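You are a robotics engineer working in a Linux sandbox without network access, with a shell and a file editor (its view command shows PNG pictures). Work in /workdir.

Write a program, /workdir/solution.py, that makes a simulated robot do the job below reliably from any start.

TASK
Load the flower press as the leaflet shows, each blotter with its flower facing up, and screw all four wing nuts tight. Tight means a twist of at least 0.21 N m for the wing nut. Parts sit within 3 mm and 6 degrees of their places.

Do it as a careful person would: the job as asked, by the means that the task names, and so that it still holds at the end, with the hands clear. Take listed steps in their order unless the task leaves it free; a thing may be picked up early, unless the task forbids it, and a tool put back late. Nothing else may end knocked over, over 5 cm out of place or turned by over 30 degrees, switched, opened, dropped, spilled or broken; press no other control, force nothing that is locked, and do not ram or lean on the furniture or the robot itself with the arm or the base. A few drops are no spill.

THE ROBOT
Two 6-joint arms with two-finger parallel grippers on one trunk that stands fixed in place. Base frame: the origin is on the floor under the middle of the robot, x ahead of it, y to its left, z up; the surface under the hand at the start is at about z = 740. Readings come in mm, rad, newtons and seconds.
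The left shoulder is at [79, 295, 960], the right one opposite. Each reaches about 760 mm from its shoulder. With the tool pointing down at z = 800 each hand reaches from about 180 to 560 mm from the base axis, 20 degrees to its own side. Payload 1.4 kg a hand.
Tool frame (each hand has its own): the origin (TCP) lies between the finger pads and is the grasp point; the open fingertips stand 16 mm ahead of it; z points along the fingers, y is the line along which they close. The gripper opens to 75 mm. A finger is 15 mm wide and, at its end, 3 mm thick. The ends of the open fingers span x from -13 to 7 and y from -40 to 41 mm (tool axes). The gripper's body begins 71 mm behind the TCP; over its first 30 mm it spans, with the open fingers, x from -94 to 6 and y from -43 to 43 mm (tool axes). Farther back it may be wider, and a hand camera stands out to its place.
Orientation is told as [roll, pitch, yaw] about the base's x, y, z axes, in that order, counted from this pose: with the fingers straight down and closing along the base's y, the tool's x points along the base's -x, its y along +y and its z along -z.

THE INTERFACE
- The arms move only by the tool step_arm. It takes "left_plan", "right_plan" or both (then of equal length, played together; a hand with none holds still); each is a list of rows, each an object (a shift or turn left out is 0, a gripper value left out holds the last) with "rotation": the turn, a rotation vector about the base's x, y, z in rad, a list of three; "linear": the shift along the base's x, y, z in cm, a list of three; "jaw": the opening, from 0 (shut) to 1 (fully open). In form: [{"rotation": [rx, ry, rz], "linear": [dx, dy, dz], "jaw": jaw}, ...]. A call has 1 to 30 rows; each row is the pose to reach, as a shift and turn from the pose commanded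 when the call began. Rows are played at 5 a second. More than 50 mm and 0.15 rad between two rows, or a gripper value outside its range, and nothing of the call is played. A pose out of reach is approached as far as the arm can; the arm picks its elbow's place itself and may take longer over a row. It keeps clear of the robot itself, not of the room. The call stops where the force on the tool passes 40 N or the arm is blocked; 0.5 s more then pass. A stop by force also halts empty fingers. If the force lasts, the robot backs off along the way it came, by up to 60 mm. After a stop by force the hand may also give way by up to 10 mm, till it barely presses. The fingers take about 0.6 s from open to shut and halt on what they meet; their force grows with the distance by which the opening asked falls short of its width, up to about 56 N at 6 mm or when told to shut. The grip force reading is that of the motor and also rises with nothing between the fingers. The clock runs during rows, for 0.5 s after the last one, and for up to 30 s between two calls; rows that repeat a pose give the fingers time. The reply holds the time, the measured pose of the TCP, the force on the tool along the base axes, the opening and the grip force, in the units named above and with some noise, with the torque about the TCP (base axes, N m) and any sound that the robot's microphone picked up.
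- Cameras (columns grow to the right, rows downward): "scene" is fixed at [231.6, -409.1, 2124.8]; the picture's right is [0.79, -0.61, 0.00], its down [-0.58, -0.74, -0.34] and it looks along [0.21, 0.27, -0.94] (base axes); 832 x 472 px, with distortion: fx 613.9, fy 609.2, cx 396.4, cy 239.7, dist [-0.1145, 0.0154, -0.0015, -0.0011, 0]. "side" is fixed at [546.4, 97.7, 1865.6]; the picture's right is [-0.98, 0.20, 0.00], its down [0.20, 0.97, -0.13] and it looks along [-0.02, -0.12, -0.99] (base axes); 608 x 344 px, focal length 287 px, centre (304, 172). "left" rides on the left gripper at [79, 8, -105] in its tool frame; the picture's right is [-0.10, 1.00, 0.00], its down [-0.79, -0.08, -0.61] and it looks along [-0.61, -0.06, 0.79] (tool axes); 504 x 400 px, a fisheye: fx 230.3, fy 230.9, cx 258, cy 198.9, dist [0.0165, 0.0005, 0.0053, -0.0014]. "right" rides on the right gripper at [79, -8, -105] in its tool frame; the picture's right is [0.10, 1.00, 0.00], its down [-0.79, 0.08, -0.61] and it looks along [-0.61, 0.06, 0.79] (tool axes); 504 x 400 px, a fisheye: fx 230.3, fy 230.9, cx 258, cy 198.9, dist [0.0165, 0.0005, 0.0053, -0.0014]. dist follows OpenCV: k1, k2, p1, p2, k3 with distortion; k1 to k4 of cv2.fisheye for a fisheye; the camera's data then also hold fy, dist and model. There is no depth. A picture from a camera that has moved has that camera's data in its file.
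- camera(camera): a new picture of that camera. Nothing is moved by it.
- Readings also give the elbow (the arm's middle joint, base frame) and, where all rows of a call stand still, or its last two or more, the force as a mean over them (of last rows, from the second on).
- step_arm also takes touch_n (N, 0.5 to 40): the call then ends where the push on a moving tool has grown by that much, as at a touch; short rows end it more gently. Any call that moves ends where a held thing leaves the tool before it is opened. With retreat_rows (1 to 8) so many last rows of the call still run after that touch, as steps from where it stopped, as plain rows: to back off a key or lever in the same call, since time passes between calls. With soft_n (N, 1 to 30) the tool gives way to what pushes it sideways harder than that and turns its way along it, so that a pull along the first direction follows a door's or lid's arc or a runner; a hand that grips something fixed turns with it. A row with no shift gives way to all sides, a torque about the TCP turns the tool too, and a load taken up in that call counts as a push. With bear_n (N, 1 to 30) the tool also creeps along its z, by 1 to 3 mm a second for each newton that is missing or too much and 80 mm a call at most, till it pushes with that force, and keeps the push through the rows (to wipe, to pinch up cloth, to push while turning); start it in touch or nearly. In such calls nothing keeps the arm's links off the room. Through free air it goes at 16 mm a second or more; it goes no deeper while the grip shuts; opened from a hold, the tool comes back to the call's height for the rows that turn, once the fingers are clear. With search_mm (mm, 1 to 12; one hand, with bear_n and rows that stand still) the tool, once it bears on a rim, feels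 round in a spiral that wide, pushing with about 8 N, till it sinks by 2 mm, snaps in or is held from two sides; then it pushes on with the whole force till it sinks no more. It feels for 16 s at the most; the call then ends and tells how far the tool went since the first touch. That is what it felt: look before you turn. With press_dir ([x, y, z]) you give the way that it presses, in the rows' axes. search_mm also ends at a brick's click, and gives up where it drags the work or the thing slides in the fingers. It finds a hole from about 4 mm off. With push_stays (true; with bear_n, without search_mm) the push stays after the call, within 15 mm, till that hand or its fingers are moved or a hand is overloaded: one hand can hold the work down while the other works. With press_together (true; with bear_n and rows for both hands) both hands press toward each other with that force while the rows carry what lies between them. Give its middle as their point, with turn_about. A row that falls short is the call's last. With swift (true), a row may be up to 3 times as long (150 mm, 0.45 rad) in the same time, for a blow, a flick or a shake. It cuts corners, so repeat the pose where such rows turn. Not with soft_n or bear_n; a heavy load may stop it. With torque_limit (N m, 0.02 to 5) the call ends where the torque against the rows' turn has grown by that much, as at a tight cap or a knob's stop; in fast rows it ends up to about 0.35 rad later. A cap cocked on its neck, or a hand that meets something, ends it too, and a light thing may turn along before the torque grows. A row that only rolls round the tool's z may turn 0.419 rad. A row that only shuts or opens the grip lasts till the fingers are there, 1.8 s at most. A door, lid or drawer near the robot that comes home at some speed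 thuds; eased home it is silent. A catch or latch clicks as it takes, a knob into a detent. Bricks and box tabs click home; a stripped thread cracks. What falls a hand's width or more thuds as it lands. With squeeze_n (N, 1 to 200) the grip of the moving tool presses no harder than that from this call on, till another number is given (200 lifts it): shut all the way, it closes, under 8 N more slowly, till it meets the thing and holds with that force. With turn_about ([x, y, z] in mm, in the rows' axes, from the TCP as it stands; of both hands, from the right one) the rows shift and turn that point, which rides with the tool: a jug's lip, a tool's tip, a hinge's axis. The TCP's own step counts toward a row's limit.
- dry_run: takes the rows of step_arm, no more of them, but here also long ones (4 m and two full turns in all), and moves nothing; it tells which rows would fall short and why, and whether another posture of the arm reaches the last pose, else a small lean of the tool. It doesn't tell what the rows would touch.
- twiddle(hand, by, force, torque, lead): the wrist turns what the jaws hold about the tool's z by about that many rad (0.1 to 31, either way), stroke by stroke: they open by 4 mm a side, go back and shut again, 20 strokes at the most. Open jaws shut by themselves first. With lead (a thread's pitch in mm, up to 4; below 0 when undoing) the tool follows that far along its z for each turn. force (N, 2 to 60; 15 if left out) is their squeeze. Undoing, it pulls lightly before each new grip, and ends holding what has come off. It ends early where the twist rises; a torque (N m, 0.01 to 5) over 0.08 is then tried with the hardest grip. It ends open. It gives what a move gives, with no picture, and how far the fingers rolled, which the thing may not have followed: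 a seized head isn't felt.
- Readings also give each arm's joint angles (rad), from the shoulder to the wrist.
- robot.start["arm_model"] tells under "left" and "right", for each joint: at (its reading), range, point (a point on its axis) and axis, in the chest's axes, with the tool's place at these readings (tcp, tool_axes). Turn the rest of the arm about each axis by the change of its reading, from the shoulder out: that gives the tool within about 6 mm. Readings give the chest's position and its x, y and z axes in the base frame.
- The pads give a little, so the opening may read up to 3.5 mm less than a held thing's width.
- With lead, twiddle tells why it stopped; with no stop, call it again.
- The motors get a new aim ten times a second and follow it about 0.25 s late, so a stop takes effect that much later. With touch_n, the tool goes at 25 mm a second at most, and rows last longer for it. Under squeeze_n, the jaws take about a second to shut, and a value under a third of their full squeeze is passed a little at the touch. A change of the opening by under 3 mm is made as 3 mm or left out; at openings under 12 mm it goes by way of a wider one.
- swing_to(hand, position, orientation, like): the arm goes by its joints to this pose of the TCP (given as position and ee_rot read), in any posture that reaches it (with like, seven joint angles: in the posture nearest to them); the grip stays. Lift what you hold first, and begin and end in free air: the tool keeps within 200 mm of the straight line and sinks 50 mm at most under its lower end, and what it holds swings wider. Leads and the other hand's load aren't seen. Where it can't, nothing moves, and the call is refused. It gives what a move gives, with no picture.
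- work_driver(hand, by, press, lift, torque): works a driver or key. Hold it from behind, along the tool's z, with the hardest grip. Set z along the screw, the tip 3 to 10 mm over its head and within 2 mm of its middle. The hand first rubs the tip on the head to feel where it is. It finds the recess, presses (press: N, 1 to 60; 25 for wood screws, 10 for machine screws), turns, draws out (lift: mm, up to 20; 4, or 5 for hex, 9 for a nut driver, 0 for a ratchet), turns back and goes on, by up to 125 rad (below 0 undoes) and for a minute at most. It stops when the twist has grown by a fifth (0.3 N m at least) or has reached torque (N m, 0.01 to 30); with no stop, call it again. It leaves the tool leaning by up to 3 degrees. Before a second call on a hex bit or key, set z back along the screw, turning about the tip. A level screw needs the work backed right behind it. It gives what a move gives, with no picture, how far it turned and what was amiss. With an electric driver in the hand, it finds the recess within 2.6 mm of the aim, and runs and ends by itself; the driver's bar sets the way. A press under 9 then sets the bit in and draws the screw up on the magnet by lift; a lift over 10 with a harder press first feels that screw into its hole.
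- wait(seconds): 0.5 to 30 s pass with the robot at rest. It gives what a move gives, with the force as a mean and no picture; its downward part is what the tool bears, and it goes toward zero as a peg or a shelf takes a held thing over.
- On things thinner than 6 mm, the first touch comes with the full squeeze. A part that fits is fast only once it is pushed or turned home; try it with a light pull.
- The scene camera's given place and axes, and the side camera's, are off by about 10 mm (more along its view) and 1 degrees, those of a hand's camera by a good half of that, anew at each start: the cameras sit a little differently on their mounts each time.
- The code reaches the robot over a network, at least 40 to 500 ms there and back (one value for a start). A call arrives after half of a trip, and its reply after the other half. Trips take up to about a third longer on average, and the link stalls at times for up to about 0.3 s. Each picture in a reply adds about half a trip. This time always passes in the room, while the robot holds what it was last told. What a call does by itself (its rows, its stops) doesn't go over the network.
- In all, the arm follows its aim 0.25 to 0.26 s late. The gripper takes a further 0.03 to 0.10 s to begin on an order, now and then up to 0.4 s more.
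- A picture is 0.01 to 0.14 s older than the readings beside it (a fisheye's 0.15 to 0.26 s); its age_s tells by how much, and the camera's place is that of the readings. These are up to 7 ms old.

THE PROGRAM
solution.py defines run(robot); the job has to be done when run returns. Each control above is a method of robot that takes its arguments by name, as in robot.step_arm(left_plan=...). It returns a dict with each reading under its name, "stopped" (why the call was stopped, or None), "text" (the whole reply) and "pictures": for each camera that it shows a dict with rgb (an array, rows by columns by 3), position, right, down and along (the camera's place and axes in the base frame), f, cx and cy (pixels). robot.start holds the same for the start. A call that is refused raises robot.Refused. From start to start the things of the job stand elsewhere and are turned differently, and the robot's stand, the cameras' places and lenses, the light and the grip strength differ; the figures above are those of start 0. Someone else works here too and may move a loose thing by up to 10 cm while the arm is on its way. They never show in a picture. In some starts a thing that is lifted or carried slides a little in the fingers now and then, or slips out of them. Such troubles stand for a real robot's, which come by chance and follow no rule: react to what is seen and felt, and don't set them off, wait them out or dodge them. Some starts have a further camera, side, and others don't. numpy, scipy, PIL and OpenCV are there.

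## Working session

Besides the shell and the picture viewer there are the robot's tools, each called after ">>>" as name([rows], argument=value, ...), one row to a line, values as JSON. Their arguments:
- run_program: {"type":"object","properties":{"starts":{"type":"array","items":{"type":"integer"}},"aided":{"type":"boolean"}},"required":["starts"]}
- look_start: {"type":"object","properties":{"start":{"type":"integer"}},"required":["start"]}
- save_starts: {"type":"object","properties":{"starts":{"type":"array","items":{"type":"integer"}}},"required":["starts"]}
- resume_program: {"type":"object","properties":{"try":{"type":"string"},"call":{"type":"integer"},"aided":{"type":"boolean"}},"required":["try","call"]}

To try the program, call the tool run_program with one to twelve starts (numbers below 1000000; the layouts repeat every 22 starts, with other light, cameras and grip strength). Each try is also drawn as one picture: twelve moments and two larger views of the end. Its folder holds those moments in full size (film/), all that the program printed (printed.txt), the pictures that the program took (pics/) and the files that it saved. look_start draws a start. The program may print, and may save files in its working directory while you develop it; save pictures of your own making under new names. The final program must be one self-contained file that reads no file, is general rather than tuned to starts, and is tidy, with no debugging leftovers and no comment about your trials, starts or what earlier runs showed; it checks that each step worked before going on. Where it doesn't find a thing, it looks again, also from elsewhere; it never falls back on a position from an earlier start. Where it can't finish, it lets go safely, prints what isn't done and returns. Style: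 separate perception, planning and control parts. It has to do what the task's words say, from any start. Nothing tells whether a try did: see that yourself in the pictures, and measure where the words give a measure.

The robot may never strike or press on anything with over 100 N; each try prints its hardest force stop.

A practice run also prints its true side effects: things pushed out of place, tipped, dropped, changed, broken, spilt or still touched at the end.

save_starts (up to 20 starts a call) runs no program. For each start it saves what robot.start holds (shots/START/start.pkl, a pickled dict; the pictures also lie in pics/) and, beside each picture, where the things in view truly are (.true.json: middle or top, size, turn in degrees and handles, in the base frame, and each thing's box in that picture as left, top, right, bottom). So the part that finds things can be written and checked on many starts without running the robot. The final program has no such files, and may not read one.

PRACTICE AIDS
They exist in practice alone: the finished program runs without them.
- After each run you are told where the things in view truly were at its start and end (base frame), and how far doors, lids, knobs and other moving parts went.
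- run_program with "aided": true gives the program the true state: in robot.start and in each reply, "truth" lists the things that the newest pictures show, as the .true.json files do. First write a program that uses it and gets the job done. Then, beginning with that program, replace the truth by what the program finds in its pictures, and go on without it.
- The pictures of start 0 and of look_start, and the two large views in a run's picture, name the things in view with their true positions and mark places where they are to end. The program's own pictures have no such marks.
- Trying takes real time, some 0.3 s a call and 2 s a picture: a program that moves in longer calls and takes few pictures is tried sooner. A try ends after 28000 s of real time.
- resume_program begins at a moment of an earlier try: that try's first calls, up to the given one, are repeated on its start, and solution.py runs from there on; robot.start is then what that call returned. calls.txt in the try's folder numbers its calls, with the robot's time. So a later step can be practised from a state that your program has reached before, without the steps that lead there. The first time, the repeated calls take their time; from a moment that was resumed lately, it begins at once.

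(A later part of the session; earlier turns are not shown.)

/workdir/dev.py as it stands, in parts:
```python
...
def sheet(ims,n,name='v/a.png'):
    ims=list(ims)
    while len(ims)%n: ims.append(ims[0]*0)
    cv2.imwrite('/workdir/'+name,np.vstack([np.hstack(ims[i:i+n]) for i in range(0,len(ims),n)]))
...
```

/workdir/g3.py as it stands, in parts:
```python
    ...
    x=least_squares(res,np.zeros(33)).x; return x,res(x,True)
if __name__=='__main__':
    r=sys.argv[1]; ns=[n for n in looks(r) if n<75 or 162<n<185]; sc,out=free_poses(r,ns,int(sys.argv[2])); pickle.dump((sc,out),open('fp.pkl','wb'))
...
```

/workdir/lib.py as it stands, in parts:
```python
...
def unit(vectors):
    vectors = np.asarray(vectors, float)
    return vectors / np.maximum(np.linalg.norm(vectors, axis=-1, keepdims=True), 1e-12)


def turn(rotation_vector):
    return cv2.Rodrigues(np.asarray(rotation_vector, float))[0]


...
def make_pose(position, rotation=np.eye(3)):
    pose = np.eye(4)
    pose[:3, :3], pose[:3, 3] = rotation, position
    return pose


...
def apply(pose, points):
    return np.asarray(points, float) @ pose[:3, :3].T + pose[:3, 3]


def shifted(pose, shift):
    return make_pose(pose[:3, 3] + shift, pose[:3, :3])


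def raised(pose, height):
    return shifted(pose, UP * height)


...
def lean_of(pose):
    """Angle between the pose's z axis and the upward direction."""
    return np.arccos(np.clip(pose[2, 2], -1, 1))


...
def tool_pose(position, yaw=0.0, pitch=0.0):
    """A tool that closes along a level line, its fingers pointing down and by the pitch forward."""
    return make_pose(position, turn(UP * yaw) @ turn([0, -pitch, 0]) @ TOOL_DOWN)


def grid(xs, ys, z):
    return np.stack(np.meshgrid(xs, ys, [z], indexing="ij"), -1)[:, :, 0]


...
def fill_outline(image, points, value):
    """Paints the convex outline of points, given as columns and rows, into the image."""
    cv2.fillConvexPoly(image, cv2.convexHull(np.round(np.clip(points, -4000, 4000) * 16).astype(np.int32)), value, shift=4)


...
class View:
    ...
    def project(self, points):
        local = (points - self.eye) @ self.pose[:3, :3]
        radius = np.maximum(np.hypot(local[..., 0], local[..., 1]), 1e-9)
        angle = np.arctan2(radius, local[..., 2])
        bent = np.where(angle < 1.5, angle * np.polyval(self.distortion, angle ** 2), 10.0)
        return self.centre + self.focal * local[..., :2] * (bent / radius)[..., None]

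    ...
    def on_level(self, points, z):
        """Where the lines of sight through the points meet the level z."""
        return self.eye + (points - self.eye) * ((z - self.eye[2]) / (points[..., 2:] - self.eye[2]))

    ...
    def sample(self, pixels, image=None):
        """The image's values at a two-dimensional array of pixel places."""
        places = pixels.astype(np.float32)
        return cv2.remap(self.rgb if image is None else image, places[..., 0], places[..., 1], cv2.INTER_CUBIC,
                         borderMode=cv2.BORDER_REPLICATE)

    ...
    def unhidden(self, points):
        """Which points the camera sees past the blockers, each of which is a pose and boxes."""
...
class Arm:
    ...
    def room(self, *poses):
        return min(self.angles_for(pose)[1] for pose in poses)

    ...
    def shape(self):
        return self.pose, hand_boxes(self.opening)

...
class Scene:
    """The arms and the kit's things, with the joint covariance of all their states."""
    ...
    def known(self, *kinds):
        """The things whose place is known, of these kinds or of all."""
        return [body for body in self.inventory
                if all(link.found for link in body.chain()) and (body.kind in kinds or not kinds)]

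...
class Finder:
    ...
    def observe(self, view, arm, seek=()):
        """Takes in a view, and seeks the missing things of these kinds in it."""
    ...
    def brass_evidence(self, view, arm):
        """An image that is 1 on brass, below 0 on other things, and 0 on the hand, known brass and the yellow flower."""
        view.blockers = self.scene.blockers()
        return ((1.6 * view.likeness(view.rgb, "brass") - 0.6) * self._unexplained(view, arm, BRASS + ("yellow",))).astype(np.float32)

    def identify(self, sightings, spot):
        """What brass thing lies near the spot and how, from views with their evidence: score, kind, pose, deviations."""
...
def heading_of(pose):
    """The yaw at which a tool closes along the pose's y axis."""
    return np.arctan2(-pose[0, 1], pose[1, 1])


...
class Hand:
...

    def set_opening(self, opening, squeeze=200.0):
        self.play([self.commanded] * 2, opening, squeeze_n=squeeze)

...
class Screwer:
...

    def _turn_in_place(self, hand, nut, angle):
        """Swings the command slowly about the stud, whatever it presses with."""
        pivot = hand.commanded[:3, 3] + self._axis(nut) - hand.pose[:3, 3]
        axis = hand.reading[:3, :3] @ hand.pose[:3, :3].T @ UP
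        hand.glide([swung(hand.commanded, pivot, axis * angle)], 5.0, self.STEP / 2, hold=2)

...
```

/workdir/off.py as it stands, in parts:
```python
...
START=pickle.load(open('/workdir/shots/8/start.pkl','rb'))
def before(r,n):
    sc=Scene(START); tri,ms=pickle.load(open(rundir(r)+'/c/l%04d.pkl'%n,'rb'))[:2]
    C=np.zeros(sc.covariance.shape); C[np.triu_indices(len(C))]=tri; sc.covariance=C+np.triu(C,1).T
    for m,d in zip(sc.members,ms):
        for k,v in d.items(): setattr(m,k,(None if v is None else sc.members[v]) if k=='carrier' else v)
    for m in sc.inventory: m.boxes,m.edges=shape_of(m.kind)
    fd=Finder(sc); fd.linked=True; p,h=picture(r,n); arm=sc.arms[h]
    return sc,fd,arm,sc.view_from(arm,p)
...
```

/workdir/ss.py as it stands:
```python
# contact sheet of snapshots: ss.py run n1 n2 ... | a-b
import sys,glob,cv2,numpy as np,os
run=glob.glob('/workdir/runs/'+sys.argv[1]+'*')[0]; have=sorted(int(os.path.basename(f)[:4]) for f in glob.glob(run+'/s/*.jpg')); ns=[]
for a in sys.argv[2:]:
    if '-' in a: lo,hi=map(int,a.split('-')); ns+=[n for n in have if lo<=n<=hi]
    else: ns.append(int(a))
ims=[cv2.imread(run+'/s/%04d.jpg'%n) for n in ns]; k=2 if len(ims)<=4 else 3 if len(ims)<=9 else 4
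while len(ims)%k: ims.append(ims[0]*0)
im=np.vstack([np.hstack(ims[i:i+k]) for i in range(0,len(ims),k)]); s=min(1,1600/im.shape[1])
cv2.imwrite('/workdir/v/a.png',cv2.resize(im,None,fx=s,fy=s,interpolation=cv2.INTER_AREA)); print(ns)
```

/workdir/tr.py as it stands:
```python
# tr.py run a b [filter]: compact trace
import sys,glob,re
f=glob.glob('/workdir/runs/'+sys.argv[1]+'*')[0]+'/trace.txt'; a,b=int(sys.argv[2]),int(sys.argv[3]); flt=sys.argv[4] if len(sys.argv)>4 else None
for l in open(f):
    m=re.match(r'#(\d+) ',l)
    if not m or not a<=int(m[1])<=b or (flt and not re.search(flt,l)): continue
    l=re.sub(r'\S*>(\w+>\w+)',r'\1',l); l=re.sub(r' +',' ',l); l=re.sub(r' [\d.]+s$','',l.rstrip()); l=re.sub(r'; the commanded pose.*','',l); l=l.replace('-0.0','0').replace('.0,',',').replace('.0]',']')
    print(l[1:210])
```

```bash
cd /workdir; python tr.py 026_start7 854 1030 'mv' | grep -v 'travel\|descend' | sed -E 's/ mv [lr] [0-9]+ \[[-0-9.]+,[-0-9.]+,([0-9.]+)\] w([0-9.]+) F \[[-0-9]+,[-0-9]+,([-0-9]+)\] T([-0-9.]+) .*>(.*)/ z\1 w\2 F\3 T\4 \5/; s/_turn_in_place//; s/set_opening/op/' | tr '\n' '|' | cut -c1-6000; tail -5 runs/026_start7/calls.txt
```

```text
854 z842.8 w45.5 F-1 T0.01 shift|862 z812.5 w33.6 F-1 T0.00 |863 z818 w11.7 F0 T0.02 op|864 z816 w11.7 F14 T0.00 shift|865 z816 w11.7 F13 T0.05 |866 z816 w11.7 F12 T0.05 |867 z816.3 w11.7 F13 T0.09 |868 z816.2 w11.7 F14 T0.10 |869 z815.9 w11.7 F13 T0.10 |870 z815.9 w11.5 F14 T06 |871 z815.8 w11.3 F14 T02 |872 z815.8 w11.0 F13 T0.08 |873 z815.7 w11.0 F14 T0.14 |874 z815.6 w11.0 F12 T0.13 |875 z815.8 w11.0 F14 T0.16 |876 z815.8 w11.0 F12 T0.18 |877 z815.6 w11.0 F13 T0.13 |878 z815.7 w11.3 F13 T0.25 |880 z815.6 w11.0 F13 T0.28 |882 z815.5 w11.0 F13 T0.28 |884 z815.5 w11.0 F15 T0.34 |886 z815.5 w11.0 F14 T04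 |887 z817.2 w11.0 F0 T0.00 shift|888 z814.7 w34.0 F1 T0.00 op|889 z840.9 w34.0 F0 T0.00 shift|897 z814.1 w34.0 F-1 T01 |898 z814.1 w11.7 F-1 T0.07 op|899 z812.5 w11.7 F18 T0.00 shift|900 z812.4 w11.7 F18 T0.06 |901 z812.4 w11.7 F17 T0.07 |902 z812.6 w11.7 F18 T01 |903 z812.6 w11.7 F17 T0.06 |904 z812.6 w11.7 F17 T0.06 |905 z812.6 w11.7 F17 T0.06 |906 z812.6 w11.7 F19 T0.09 |907 z812.7 w11.7 F18 T01 |908 z812.7 w11.7 F18 T0.05 |909 z812.8 w11.7 F17 T0.07 |910 z812.7 w11.7 F18 T0.05 |911 z812.7 w11.7 F20 T0.03 |912 z812.8 w11.7 F19 T0.04 |913 z812.9 w11.7 F19 T0.04 |914 z812.9 w11.7 F19 T0.03 |915 z812.9 w11.7 F20 T0.10 |916 z813 w11.7 F21 T0.07 |917 z812.9 w11.7 F20 T0.09 |918 z812.9 w11.7 F21 T0.02 |919 z812.9 w11.7 F20 T03 |920 z815.1 w11.5 F1 T0.00 shift|921 z815.5 w33.6 F0 T0.04 op|922 z843.6 w33.6 F-1 T0.03 shift|931 z815.5 w33.6 F0 T01 |932 z815.5 w11.7 F0 T0.03 op|933 z813.5 w11.7 F18 T0.01 shift|934 z813.2 w11.7 F18 T0.09 |935 z812.9 w11.5 F18 T0.00 |936 z812.5 w11.5 F19 T01 |937 z811.9 w11.3 F17 T09 |938 z811.9 w11.3 F17 T0.15 |939 z811.7 w11.3 F16 T0.51 |941 z811.7 w11.3 F18 T0.03 |942 z813.6 w11.3 F0 T01 shift|943 z814.2 w34.3 F1 T02 op|944 z841.5 w34.3 F-1 T04 shift|953 z814.7 w33.6 F1 T0.02 |954 z813.7 w11.7 F0 T0.01 op|955 z812.6 w11.7 F13 T0.09 shift|956 z812.6 w11.7 F12 T0.08 |957 z812.9 w11.7 F11 T0.07 |958 z812.9 w11.7 F11 T0.15 |959 z813 w11.7 F11 T0.13 |960 z813.3 w11.7 F12 T0.09 |961 z813.7 w11.7 F12 T0.03 |962 z813.7 w11.7 F12 T0.06 |963 z813.8 w11.7 F11 T0.06 |964 z814 w11.7 F10 T0.07 |965 z814.1 w11.7 F12 T0.08 |966 z814.1 w11.7 F11 T0.11 |967 z814.1 w11.7 F11 T0.07 |968 z814.2 w11.7 F12 T0.07 |969 z814.3 w11.7 F10 T0.04 |970 z814.5 w11.7 F12 T0.04 |971 z814.5 w11.7 F12 T0.07 |972 z814.5 w11.7 F13 T0.02 |973 z814.5 w11.7 F14 T0.06 |974 z814.5 w11.7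 F11 T0.10 |975 z814.4 w11.7 F10 T0.11 |976 z814.4 w11.7 F14 T0.12 |977 z814.3 w11.7 F13 T0.07 |978 z814.2 w11.7 F11 T0.05 |979 z814.1 w11.7 F12 T0.05 |980 z813.9 w11.7 F12 T0.04 |981 z813.9 w11.7 F11 T0.02 |982 z813.8 w11.7 F12 T0.00 |983 z813.7 w11.7 F12 T0.00 |984 z813.3 w11.7 F13 T0.04 |985 z813.2 w11.7 F12 T0.03 |986 z813 w11.7 F12 T0.09 |987 z812.7 w11.7 F11 T0.00 |988 z812.5 w11.7 F11 T0.06 |989 z812.3 w11.7 F11 T0.00 |990 z811.8 w11.7 F12 T0.03 |991 z811.5 w11.5 F12 T0.03 |992 z811.1 w11.5 F10 T0.02 |993 z811 w11.5 F12 T0.03 |994 z810.4 w11.5 F12 T0.04 |995 z810.2 w11.5 F11 T0.05 |996 z809.9 w11.5 F11 T0.09 |997 z809.5 w11.5 F11 T0.05 |998 z809.3 w11.3 F10 T0.05 |999 z809 w11.3 F11 T0.02 |1000 z808.9 w11.3 F11 T0.12 |1001 z808.7 w11.3 F11 T0.05 |1002 z808.8 w11.3 F9 T-0.12 |1003 z810.3 w11.3 F-0 T04 shift|1004 z811.5 w34.3 F-1 T0.00 op|1005 z839.4 w34.3 F-1 T04 shift|1016 z815.1 w34.3 F-0 T0.02 |1017 z815.4 w11.7 F0 T0.00 op|1018 z814.3 w11.7 F14 T0.07 shift|1019 z814 w11.7 F13 T0.17 |1020 z813.8 w11.7 F12 T0.11 |1021 z813.9 w11.5 F13 T0.04 |1022 z813.9 w11.3 F11 T03 |1023 z814 w11.3 F13 T0.04 |1024 z814.3 w11.0 F12 T0.36 |1026 z814.2 w11.0 F13 T06 |1027 z814.8 w11.0 F-0 T-0.13 shift|1028 z814.7 w34.0 F1 T06 op|1029 z840.6 w34.0 F-2 T0.00 shift|
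1281 2374.3 s step_arm
1282 2376.2 s step_arm
1283 2377.7 s step_arm
1284 2382.1 s step_arm
1285 2383.8 s step_arm
```

View /workdir/runs/026_start7/film.png

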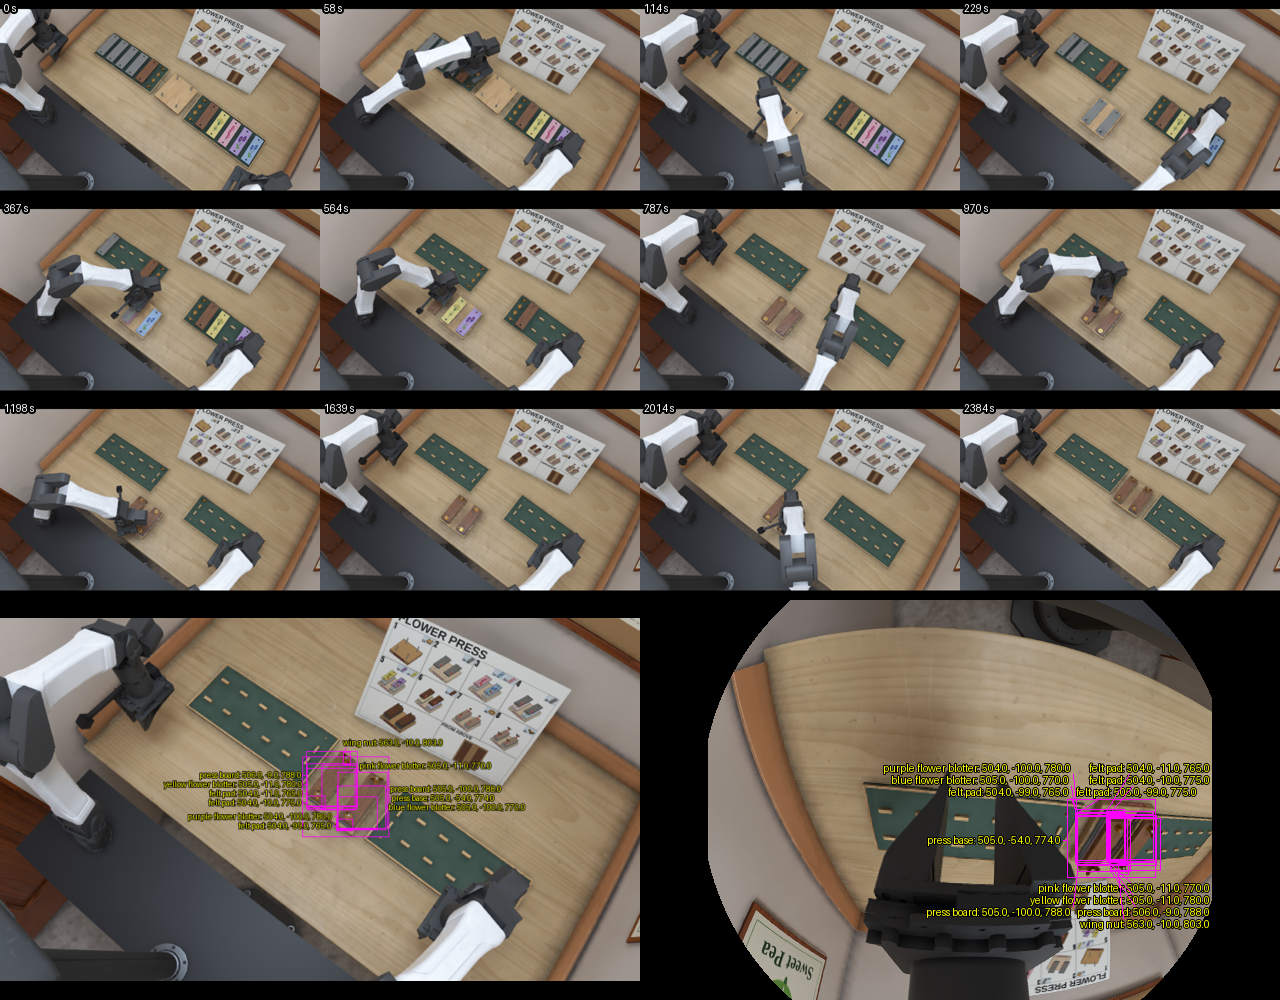

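```bash
cd /workdir; cat > zoom.py <<'E'
# zoom.py run x,y,z n1 n2 ...  : crops round a point, with the brass estimate (as before the next look) drawn
from off import *
def crop(view,point,half=26,size=330,bodies=(),txt=''):
    c=view.project(np.array(point,float)); r=half*view.focal[0]/np.linalg.norm(view.eye-point); s=size/(2*r)
    M=np.array([[s,0,size/2-s*c[0]],[0,s,size/2-s*c[1]]]); im=cv2.warpAffine(np.clip(view.rgb*1.25,0,255).astype(np.uint8)[...,::-1].copy(),M,(size,size),flags=cv2.INTER_CUBIC)
    for kind,pose,col in bodies:
        for part in BRASS_PARTS[kind]:
            p=view.project(apply(pose,part))*s+M[:,2]; cv2.polylines(im,[cv2.convexHull(np.round(p*8).astype(np.int32))],True,col,1,cv2.LINE_AA,3)
    cv2.putText(im,txt,(4,14),0,0.45,(255,255,255),1); return im
def after(r,n):
    sc,fd,arm,view=before(r,n); fd.observe(view,arm); view.pose=arm.pose@arm.mount; return sc,fd,arm,view
if __name__=='__main__':
    r=sys.argv[1]; P=np.array(eval(sys.argv[2]),float); ims=[]
    for n in map(int,sys.argv[3:]):
        sc,fd,arm,view=after(r,n); ims.append(crop(view,P,bodies=[(b.kind,b.pose,(0,255,0)) for b in sc.known(*BRASS)],txt='%d d%.0f'%(n,np.linalg.norm(view.eye-P))))
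    sheet(ims,min(len(ims),4))
E
OMP_NUM_THREADS=1 python zoom.py 026_start0 635,-125,746 36 39 56 58 60 62 64 67
```

```text
Traceback (most recent call last):
  File "/workdir/zoom.py", line 15, in <module>
    sc,fd,arm,view=after(r,n); ims.append(crop(view,P,bodies=[(b.kind,b.pose,(0,255,0)) for b in sc.known(*BRASS)],txt='%d d%.0f'%(n,np.linalg.norm(view.eye-P))))
                   ~~~~~^^^^^
  File "/workdir/zoom.py", line 11, in after
    sc,fd,arm,view=before(r,n); fd.observe(view,arm); view.pose=arm.pose@arm.mount; return sc,fd,arm,view
                   ~~~~~~^^^^^
  File "/workdir/off.py", line 12, in before
    sc=Scene(START); tri,ms=pickle.load(open(rundir(r)+'/c/l%04d.pkl'%n,'rb'))[:2]
                                        ~~~~^^^^^^^^^^^^^^^^^^^^^^^^^^^^^^^^^
FileNotFoundError: [Errno 2] No such file or directory: '/workdir/runs/026_start0/c/l0036.pkl'
```

View /workdir/v/a.png

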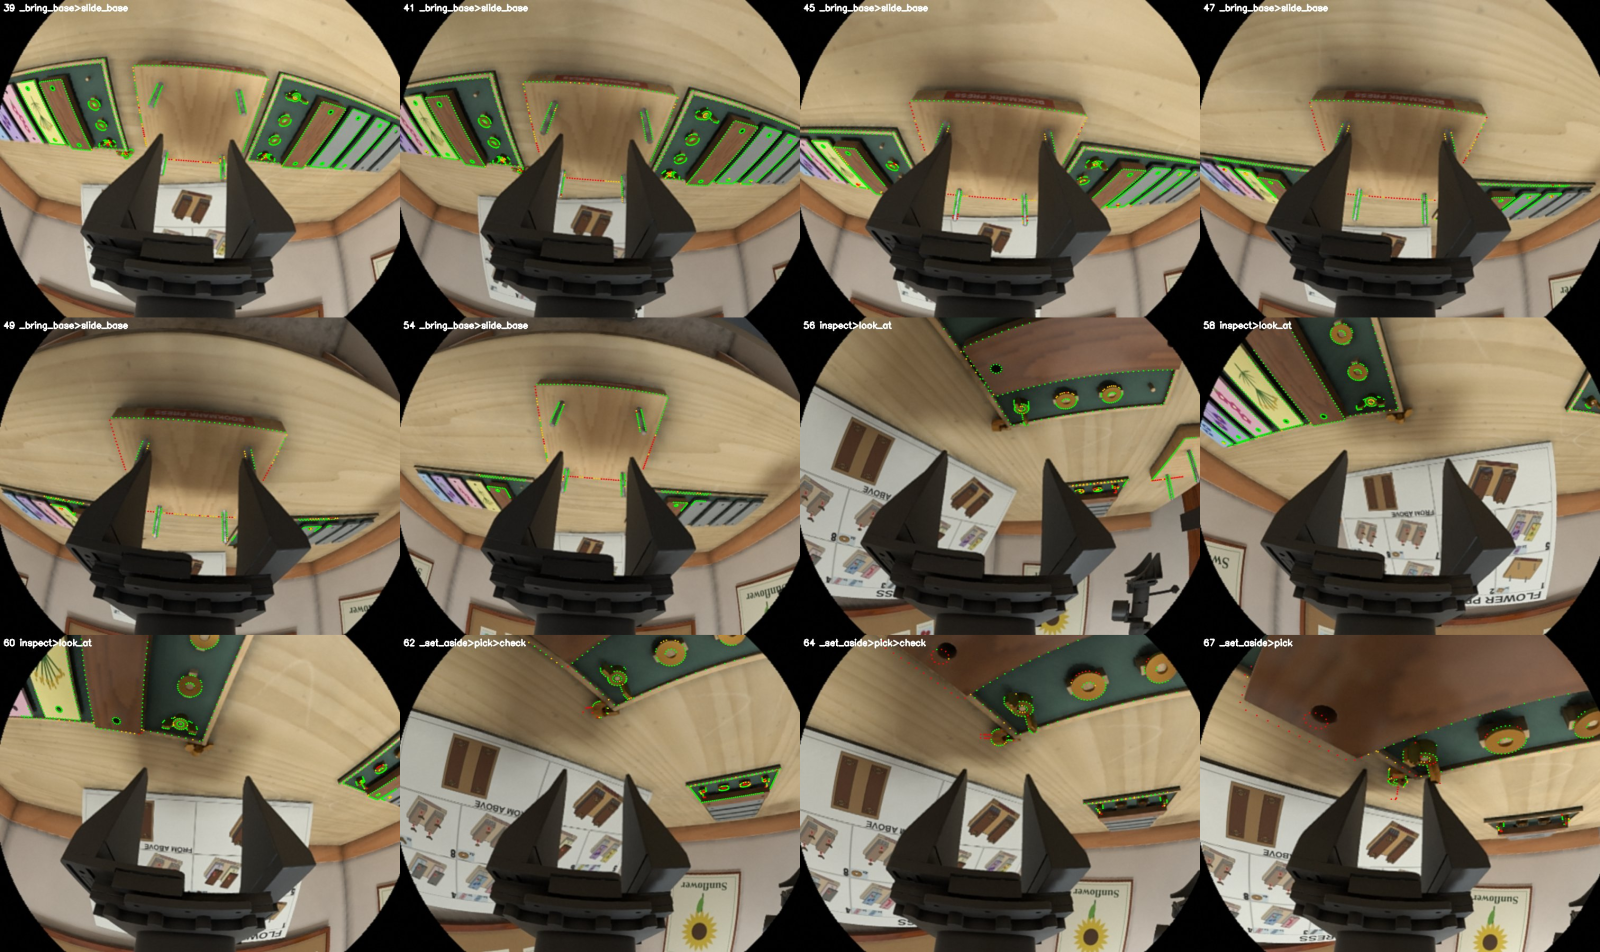

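```bash
cd /workdir; OMP_NUM_THREADS=1 python zoom.py 026_start0 635,-125,746 37 39 56 58 60 62 64 67 && echo ok
```

```text
ok
```

View /workdir/v/a.png

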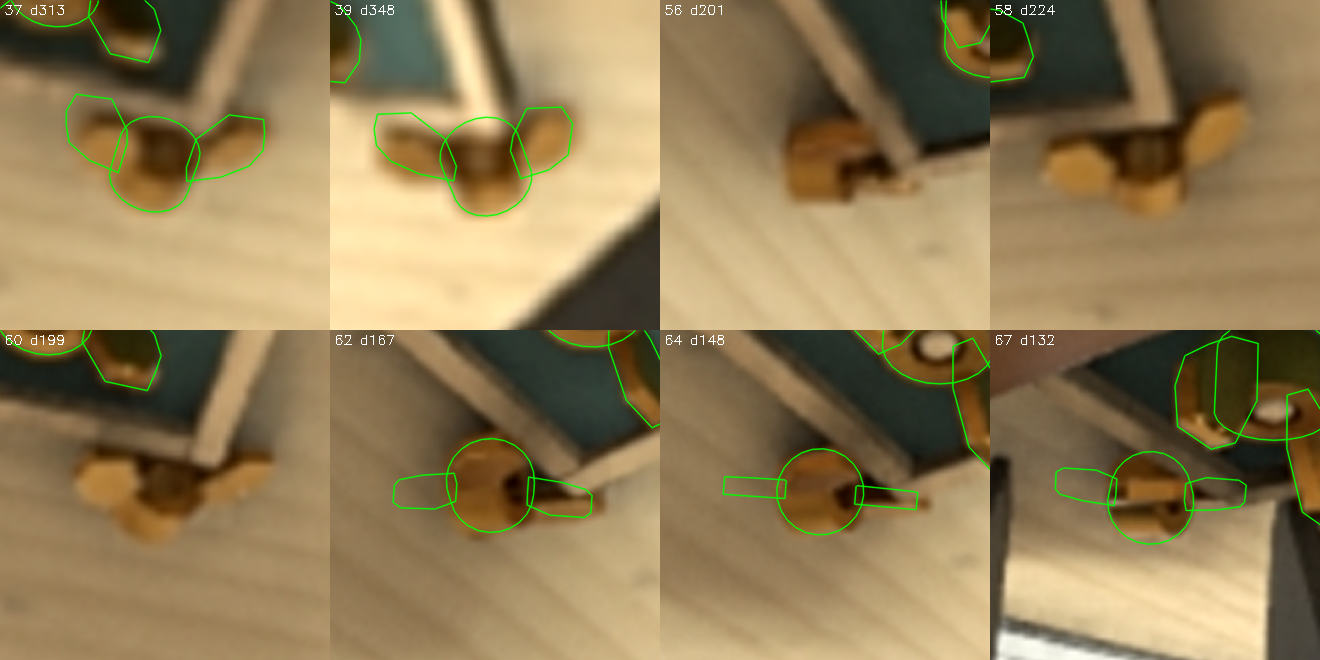

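```bash
cd /workdir; cat > k2.py <<'E'
from zoom import *
r=sys.argv[1]; P=np.array(eval(sys.argv[2]),float); S=[]; ims=[]
for n in map(int,sys.argv[3:]):
    sc,fd,arm,view=after(r,n); ev=fd.brass_evidence(view,arm); S.append((view,ev))
res=fd.identify(S,P); print(res[0],res[1],res[2][:3,3],np.degrees(lean_of(res[2])),np.degrees(heading_of(res[2])))
for v,ev in S: ims.append(crop(v,P,bodies=[(res[1],res[2],(0,255,0))]))
for v,ev in S:
    v.rgb=np.dstack([(ev+0.6)*125]*3); ims.append(crop(v,P))
sheet(ims,len(S))
E
OMP_NUM_THREADS=1 python k2.py 026_start0 635,-125,746 56 58 60
```

```text
0.62208486 nut [ 635.8  -125.8   745.43] 122.04001036286535 45.0
```

View /workdir/v/a.png

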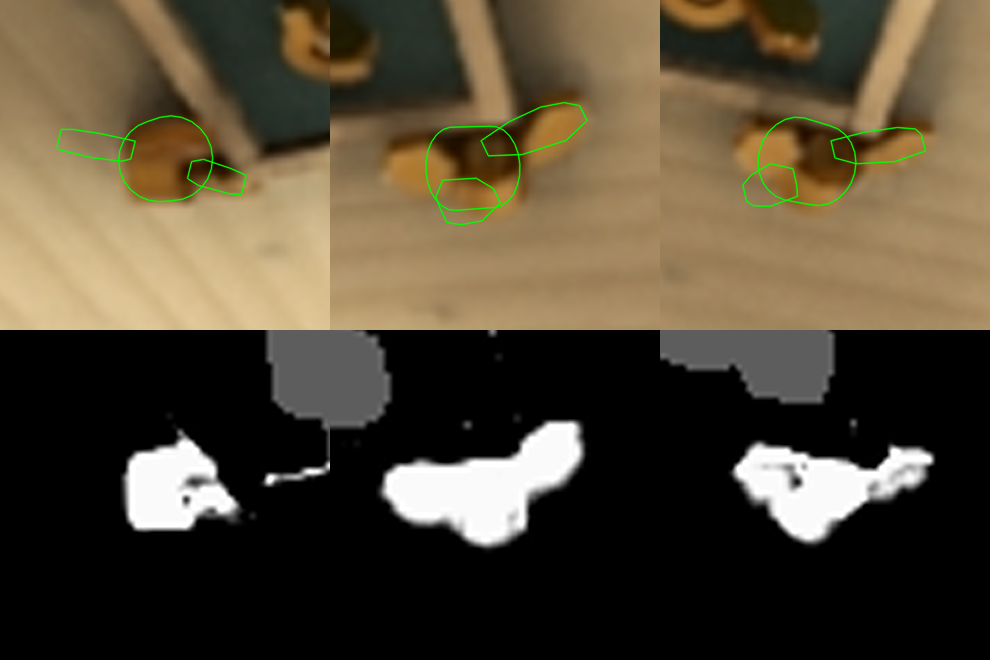

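```bash
cd /workdir; cat > k3.py <<'E'
from zoom import *
r=sys.argv[1]; P=np.array(eval(sys.argv[2]),float); S=[]; ims=[]
for n in map(int,sys.argv[3:]):
    sc,fd,arm,view=after(r,n); ev=fd.brass_evidence(view,arm); S.append((view,ev))
cell=.8; across=np.arange(-40,41)*cell; ground=740.; plane=grid(P[0]+across,P[1]+across,ground+6); patches=[]
for view,ev in S:
    ins=view.unhidden((plane+12*unit(view.eye-plane)).reshape(-1,3)).reshape(plane.shape[:2]); patches.append(view.sample(view.project(plane),ev)*ins)
res=[]; t=time.time()
for lean in np.radians([0,15,30,45,60,75,90,105,122,140]):
  for roll in np.radians([-40,-20,0,20,40]):
    for yaw in np.arange(24)*np.pi/12:
        R=turn(UP*yaw)@turn([0,lean,0])@turn([0,0,roll]); pose=make_pose([*P[:2],ground-(np.vstack(BRASS_PARTS['nut'])@R[2]).min()],R); sc_=0; sh=[]
        for (view,_),patch in zip(S,patches):
            st=np.zeros(patch.shape,np.float32)
            for part in BRASS_PARTS['nut']: fill_outline(st,(view.on_level(apply(pose,part),ground+6)-plane[0,0])[:,1::-1]/cell,1.0)
            m=cv2.matchTemplate(cv2.copyMakeBorder(patch,*[14]*4,cv2.BORDER_CONSTANT),st,cv2.TM_CCORR); sc_+=m.max(); sh.append((np.array(np.unravel_index(m.argmax(),m.shape))-14)*cell)
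        res.append((sc_,np.degrees([lean,roll,yaw]),pose,np.array(sh)))
res.sort(key=lambda r:-r[0]); print(time.time()-t,[np.maximum(p,0).sum() for p in patches])
for x in res[:8]: print('%.0f'%x[0],x[1],x[3].ravel())
for (v,ev),s in zip(S,res[0][3]): ims.append(crop(v,P,bodies=[('nut',shifted(res[0][2],np.r_[s,0]),(0,255,0))]))
for p in patches: ims.append(cv2.resize(np.dstack([(p+.6)*150]*3).clip(0,255).astype(np.uint8),(330,330)))
sheet(ims,len(S))
E
OMP_NUM_THREADS=1 python k3.py 026_start0 635,-125,746 56 58 60
```

```text
2.1515543460845947 [np.float32(422.01837), np.float32(652.9866), np.float32(515.27637)]
1374 [ 75.  20. 165.] [-5.6 -2.4 -5.6  0.  -5.6 -1.6]
1373 [ 90.  20. 165.] [-4.8 -1.6 -3.2 -1.6 -4.  -1.6]
1329 [ 90.  20. 180.] [-4.8 -1.6 -4.   0.  -4.  -0.8]
1282 [105.  20. 165.] [-4.8 -4.  -5.6 -1.6 -5.6 -2.4]
1275 [ 75.  20. 180.] [-6.4 -3.2 -5.6  0.  -4.8 -1.6]
1236 [105.  20. 180.] [-4.8 -3.2 -5.6  0.  -6.4 -0.8]
1221 [ 90.  40. 150.] [-7.2 -6.4 -8.   0.8 -8.8 -0.8]
1198 [ 75.  40. 150.] [-6.4 -4.  -7.2  0.8 -6.4 -0.8]
```

View /workdir/v/a.png

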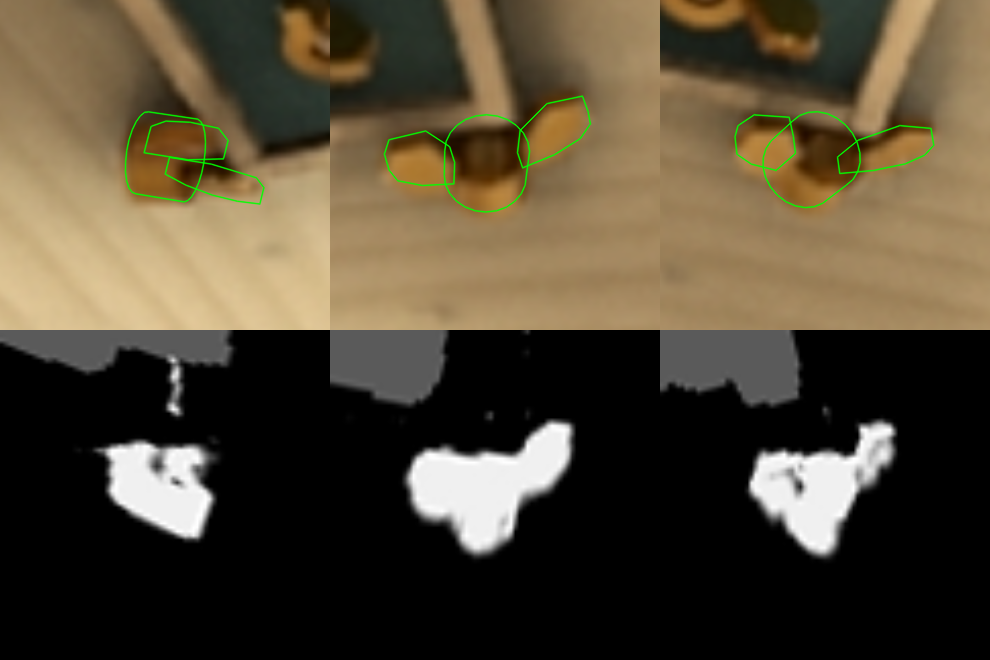

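```bash
cd /workdir; python tr.py 026_start2 84 102 | grep -v desc | cut -c1-170;  python tr.py 026_start11 52 158 'look|PICK|SETB|opening' | cut -c1-170 | head -50
```

```text
84 look l pick>check | boa0.44 inn0.7/0.9 A75b
87 look l _set_aside>pick | boa0.44 inn0.4/0.7 A70b
88 mv l 2 [636,81.1,760.7] w30.9 F [1,-2,2] T03 pick>set_opening
89 mv l 11 [632.8,82.6,782.1] w30.9 F [1,-2,-2] T02 _set_aside>pick
90 look l pick>_check_grip | nut0.92 | held [8.1,-0.4,9] inn0.3/0.0 A77b
91 mv l 27 [356.1,135.8,806.8] w30.9 F [-0,0,0] T02 travel>move
92 look l _set_aside>put_down | bas0.61 nut0.86 | held [8.3,-0.4,8.6] inn1.4/0.3 A65
95 mv l 2 [355.7,135,759.8] w44.7 F [-0,1,1] T01 put_down>set_opening
96 mv l 8 [353.7,136.5,806.4] w44.7 F [-0,1,-1] T05 put_down>shift
97 mv l 15 [353.8,134.2,831.3] w74.8 F [0,-0,0] T0.00 travel>move
98 look l inspect>look_at | bas0.69 inn1.2/0.2 A75
99 mv l 19 [354.7,135.2,831.1] w74.8 F [2,0,0] T0.03 travel>move
100 look l inspect>look_at | bas0.47 inn0.2/0.2 A81
101 mv l 12 [354.6,135.1,832.6] w74.8 F [0,-1,0] T0.02 travel>move
102 look l inspect>look_at | bas0.67 inn0.4/0.1 A79
102 PICK nut [355,135,745] lean123 L pitch-0.48 along0 depth2.5 slack13 width31.0 padx-3.5 head0.08
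52 look l inspect>look_at | bas0.47 nut0.18 inn0.6/0.2 A80n
52 PICK nut [519,42,746] lean92 R pitch0.60 along0 depth4.7 slack13 width31.0 padx3.5 head1.58
56 look r pick>check | bas0.72 nut0.40 nut0.41 nut0.48 inn4.4/0.4 A64NNNN
58 look r pick>check | bas0.59 nut0.28 nut0.30 inn3.6/0.3 A62nn
62 look r _set_aside>pick | bas0.56 nut0.28 inn1.0/0.2 A60nNW
63 mv r 2 [512.5,35.8,756.8] w30.0 F [1,1,1] T0.03 pick>set_opening
65 look r pick>_check_grip | bas0.65 nut0.27 nut0.38 | held [1.3,-0.2,13] rel [32.4,-97.2,30.4] lean86 true [-139.2,180.6,6] tilt122 inn1.0/0.0 A63Nnnnn
69 look r _set_aside>put_down | bas0.72 nut0.72 | held [1.2,-0.2,13.1] inn3.0/0.5 A79
72 mv r 2 [293.1,-28.3,779.3] w44.1 F [-2,-1,4] T0.09 put_down>set_opening
74 mv r 24 [289.4,-30.8,836.5] w75.0 F [0,-0,-1] T0.04 travel>move
75 mv r 15 [283.9,-33.6,832.5] w75.0 F [2,1,-0] T01 travel>move
76 look r inspect>look_at | bas0.54 inn1.9/0.1 A68BB
77 mv r 19 [281.9,-30.3,837.7] w75.0 F [-0,1,0] T0.03 travel>move
78 look r inspect>look_at | bas0.71 was0.50 inn0.7/0.1 A72
79 mv r 12 [284.3,-33.1,837.9] w75.0 F [-1,0,0] T0.00 travel>move
80 look r inspect>look_at | bas0.77 inn1.1/0.1 A84
83 look l _bring_base>slide_base | bas0.63 inn0.4/0.1 A86
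85 look l _bring_base>slide_base | bas0.65 inn0.1/0.1 A84
87 mv l 2 [411.2,140.1,799.6] w68.0 F [-0,1,1] T0.03 slide_base>set_opening
89 look l _bring_base>slide_base | bas0.63 | held [-65.5,-0.1,62.4] inn1.5/0.4 A82
91 look l _bring_base>slide_base | bas0.51 | held [-65.7,-0.1,62.5] inn0.3/0.1 A75
93 look l _bring_base>slide_base | bas0.51 | held [-65.8,0,62.7] inn0.4/0.0 A74
96 mv l 2 [255.5,124.9,799.8] w50.0 F [-0,0,0] T0.00 slide_base>set_opening
98 look l _bring_base>slide_base | bas0.60 inn1.0/0.2 A79
99 mv l 15 [509.1,276.5,837.9] w75.0 F [-1,0,1] T0.01 travel>move
100 look l inspect>look_at | inn1.6/0.3 A90
101 mv l 19 [512,280,837.9] w75.0 F [-1,1,1] T0.05 travel>move
102 look l inspect>look_at | bas0.77 was0.40 inn1.1/0.4 A78
103 mv l 12 [511.7,275.5,837.4] w75.0 F [1,0,1] T01 travel>move
104 look l inspect>look_at | bas0.93 was0.00 inn0.6/0.0 A85w
105 mv l 16 [338.5,321.9,829.5] w75.0 F [-0,-1,1] T0.00 travel>move
106 look l inspect>look_at | bas0.74 fel0.42 inn0.9/0.2 A76
107 mv l 19 [342.9,325,830.8] w75.0 F [1,-0,1] T0.00 travel>move
108 look l inspect>look_at | bas0.75 inn0.5/0.2 A86
109 mv l 12 [341,323.7,830.2] w75.0 F [1,-1,1] T01 travel>move
110 look l inspect>look_at | bas0.68 inn0.3/0.2 A80
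111 mv l 16 [366.7,8.5,835.6] w75.0 F [-0,-1,-0] T04 travel>move
112 look l inspect>look_at | bas0.64 inn0.5/0.3 A77nN
113 mv l 19 [369,6.1,840.8] w75.0 F [0,0,2] T0.02 travel>move
114 look l inspect>look_at | bas0.74 pur0.42 inn5.3/4.3 A78
115 mv l 12 [366.2,7,840.2] w75.0 F [0,-1,0] T0.01 travel>move
116 look l inspect>look_at | bas0.58 inn1.9/1.1 A78BB
116 SETBACK the nut isn't where it was seen inspect
118 mv l 2 [364.5,7.5,839.4] w75.0 F [1,-2,0] T04 _withdraw>set_opening
120 mv l 4 [369.7,9.7,876.2] w75.0 F [-0,0,-1] T0.01 travel>move
121 look l find>look_at | bas0.65 inn1.5/0.5 A83
122 mv l 17 [508.4,274.9,873.7] w75.0 F [2,0,1] T0.01 travel>move
123 look l find>look_at | bas0.93 was0.00 inn1.4/0.5 A86w
124 mv l 13 [397.9,274.8,871.4] w75.0 F [2,0,0] T01 travel>move
125 look l find>look_at | bas0.72 inn0.6/0.1 A84
```

```bash
cd /workdir; python ss.py 026_start11 56 62 65 69 80 100 104 112 114; cp v/a.png v/b.png; python - <<'E'
from off import *
for r,n in(('026_start2',92),('026_start11',69)):
    sc,fd,arm,view=before(r,n); b=[b for b in sc.known() if b.carrier is arm][0]
    print(r,'lean %.0f'%np.degrees(lean_of(b.pose)),'tool pitch %.2f'%-np.arcsin(-arm.pose[2,0]),'axis in tool',b.local[:3,2],b.local[:3,3])
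E
```

```text
[56, 62, 65, 69, 80, 100, 104, 112, 114]
026_start2 lean 89 tool pitch -0.66 axis in tool [-0.8   0.03  0.6 ] [ 8.14 -0.39  9.03]
026_start11 lean 22 tool pitch 0.54 axis in tool [ 0.78 -0.12 -0.61] [ 1.26 -0.23 12.99]
```

View /workdir/v/b.png

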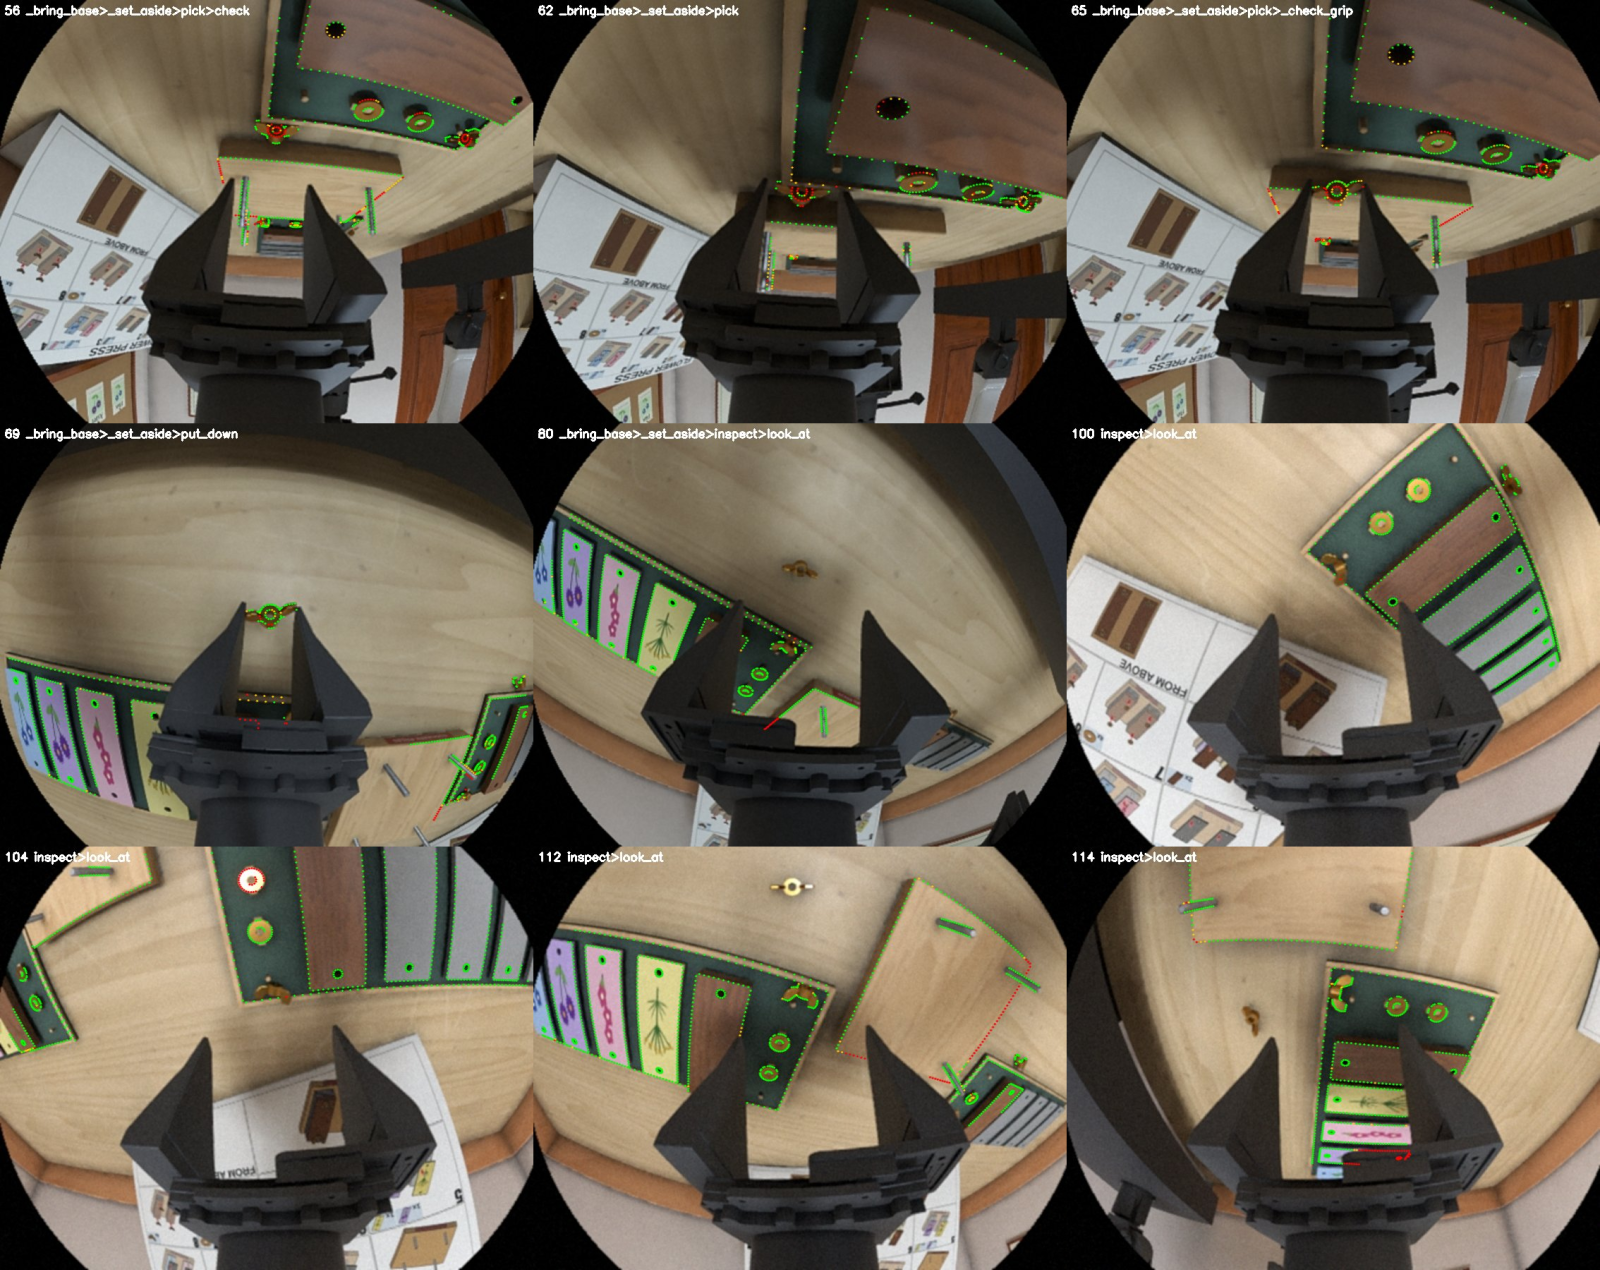

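```bash
cd /workdir; cat > k4.py <<'E'
from off import *
sc=Scene(START); arm=sc.arms['left']; print(arm.limits.T, arm.wrist_in_tool, np.abs(arm.links))
yaws=np.arange(-12,12)*np.pi/12
for p in ([300,150,755],[350,135,755],[350,250,755],[420,200,755],[335,44,807],[335,-44,807]):
    print(p)
    for pitch in (-1.2,-1.05,-.9,-.75,-.6,-.45,.6,.75,.9,1.05,1.2):
        print('  %5.2f'%pitch,''.join('#' if arm.room(tool_pose(p,y,pitch),raised(tool_pose(p,y,pitch),45))>.03 else '.' for y in yaws),end='' if pitch not in(-.75,.75,1.2) else '\n')
E
OMP_NUM_THREADS=1 python k4.py; ls runs/026_start7/film | head -20
```

```text
[[-2.58 -1.54  0.03 -1.54  0.03 -2.06]
 [ 3.02  2.06  3.05  1.54  3.11  2.06]] [ -43.96   -0.01 -166.33] [ 45.54 264.03 252.31  73.97]
[300, 150, 755]
  -1.20 ...............####.....  -1.05 .....#.........#####....  -0.90 .....##.......######....  -0.75 .....####...########....
  -0.60 .....###############....  -0.45 ....###############.....   0.60 ....#############.......   0.75 ....######.....##.......
   0.90 .....####...............   1.05 .....####...............   1.20 ......##................
[350, 135, 755]
  -1.20 ....#...........###.....  -1.05 ....##.........####.....  -0.90 ...###.........####.....  -0.75 ...####.......#####.....
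  -0.60 ...######...#######.....  -0.45 ..#################.....   0.60 ....#############.......   0.75 ....#############.......
   0.90 .....############.......   1.05 .....######...##........   1.20 .....####......#........
[350, 250, 755]
  -1.20 ....###..........####...  -1.05 ....###.........#####...  -0.90 ...#####.......######...  -0.75 ...#######....#######...
  -0.60 ...##################...  -0.45 ...##################...   0.60 .....##############.....   0.75 ......############......
   0.90 ......############......   1.05 .......####...###.......   1.20 .......###.....##.......
[420, 200, 755]
  -1.20 ...###...........###....  -1.05 ...###...........###....  -0.90 ...####.........####....  -0.75 ...####.........####....
  -0.60 ...#####.......#####....  -0.45 ...#######...#######....   0.60 .....#############......   0.75 .....#############......
   0.90 .....#############......   1.05 ......###########.......   1.20 ......####...####.......
[335, 44, 807]
  -1.20 ................##......  -1.05 ...............###......  -0.90 ...............###......  -0.75 ....#.........####......
  -0.60 ...###........####......  -0.45 ..#####......#####......   0.60 ...##############.......   0.75 ...#############........
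   0.90 ....#######...##........   1.05 ....######..............   1.20 ....#####...............
[335, -44, 807]
  -1.20 ...............##.......  -1.05 ...............##.......  -0.90 ...............###......  -0.75 ...............###......
  -0.60 ...#..........####......  -0.45 ..##..........####......   0.60 ..##############........   0.75 ..##############........
   0.90 ...########...#.........   1.05 ...#######..............   1.20 ....#####...............
00_0s.png
01_58s.png
02_114s.png
03_229s.png
04_367s.png
05_564s.png
06_787s.png
07_970s.png
08_1198s.png
09_1639s.png
10_2014s.png
11_2384s.png
```

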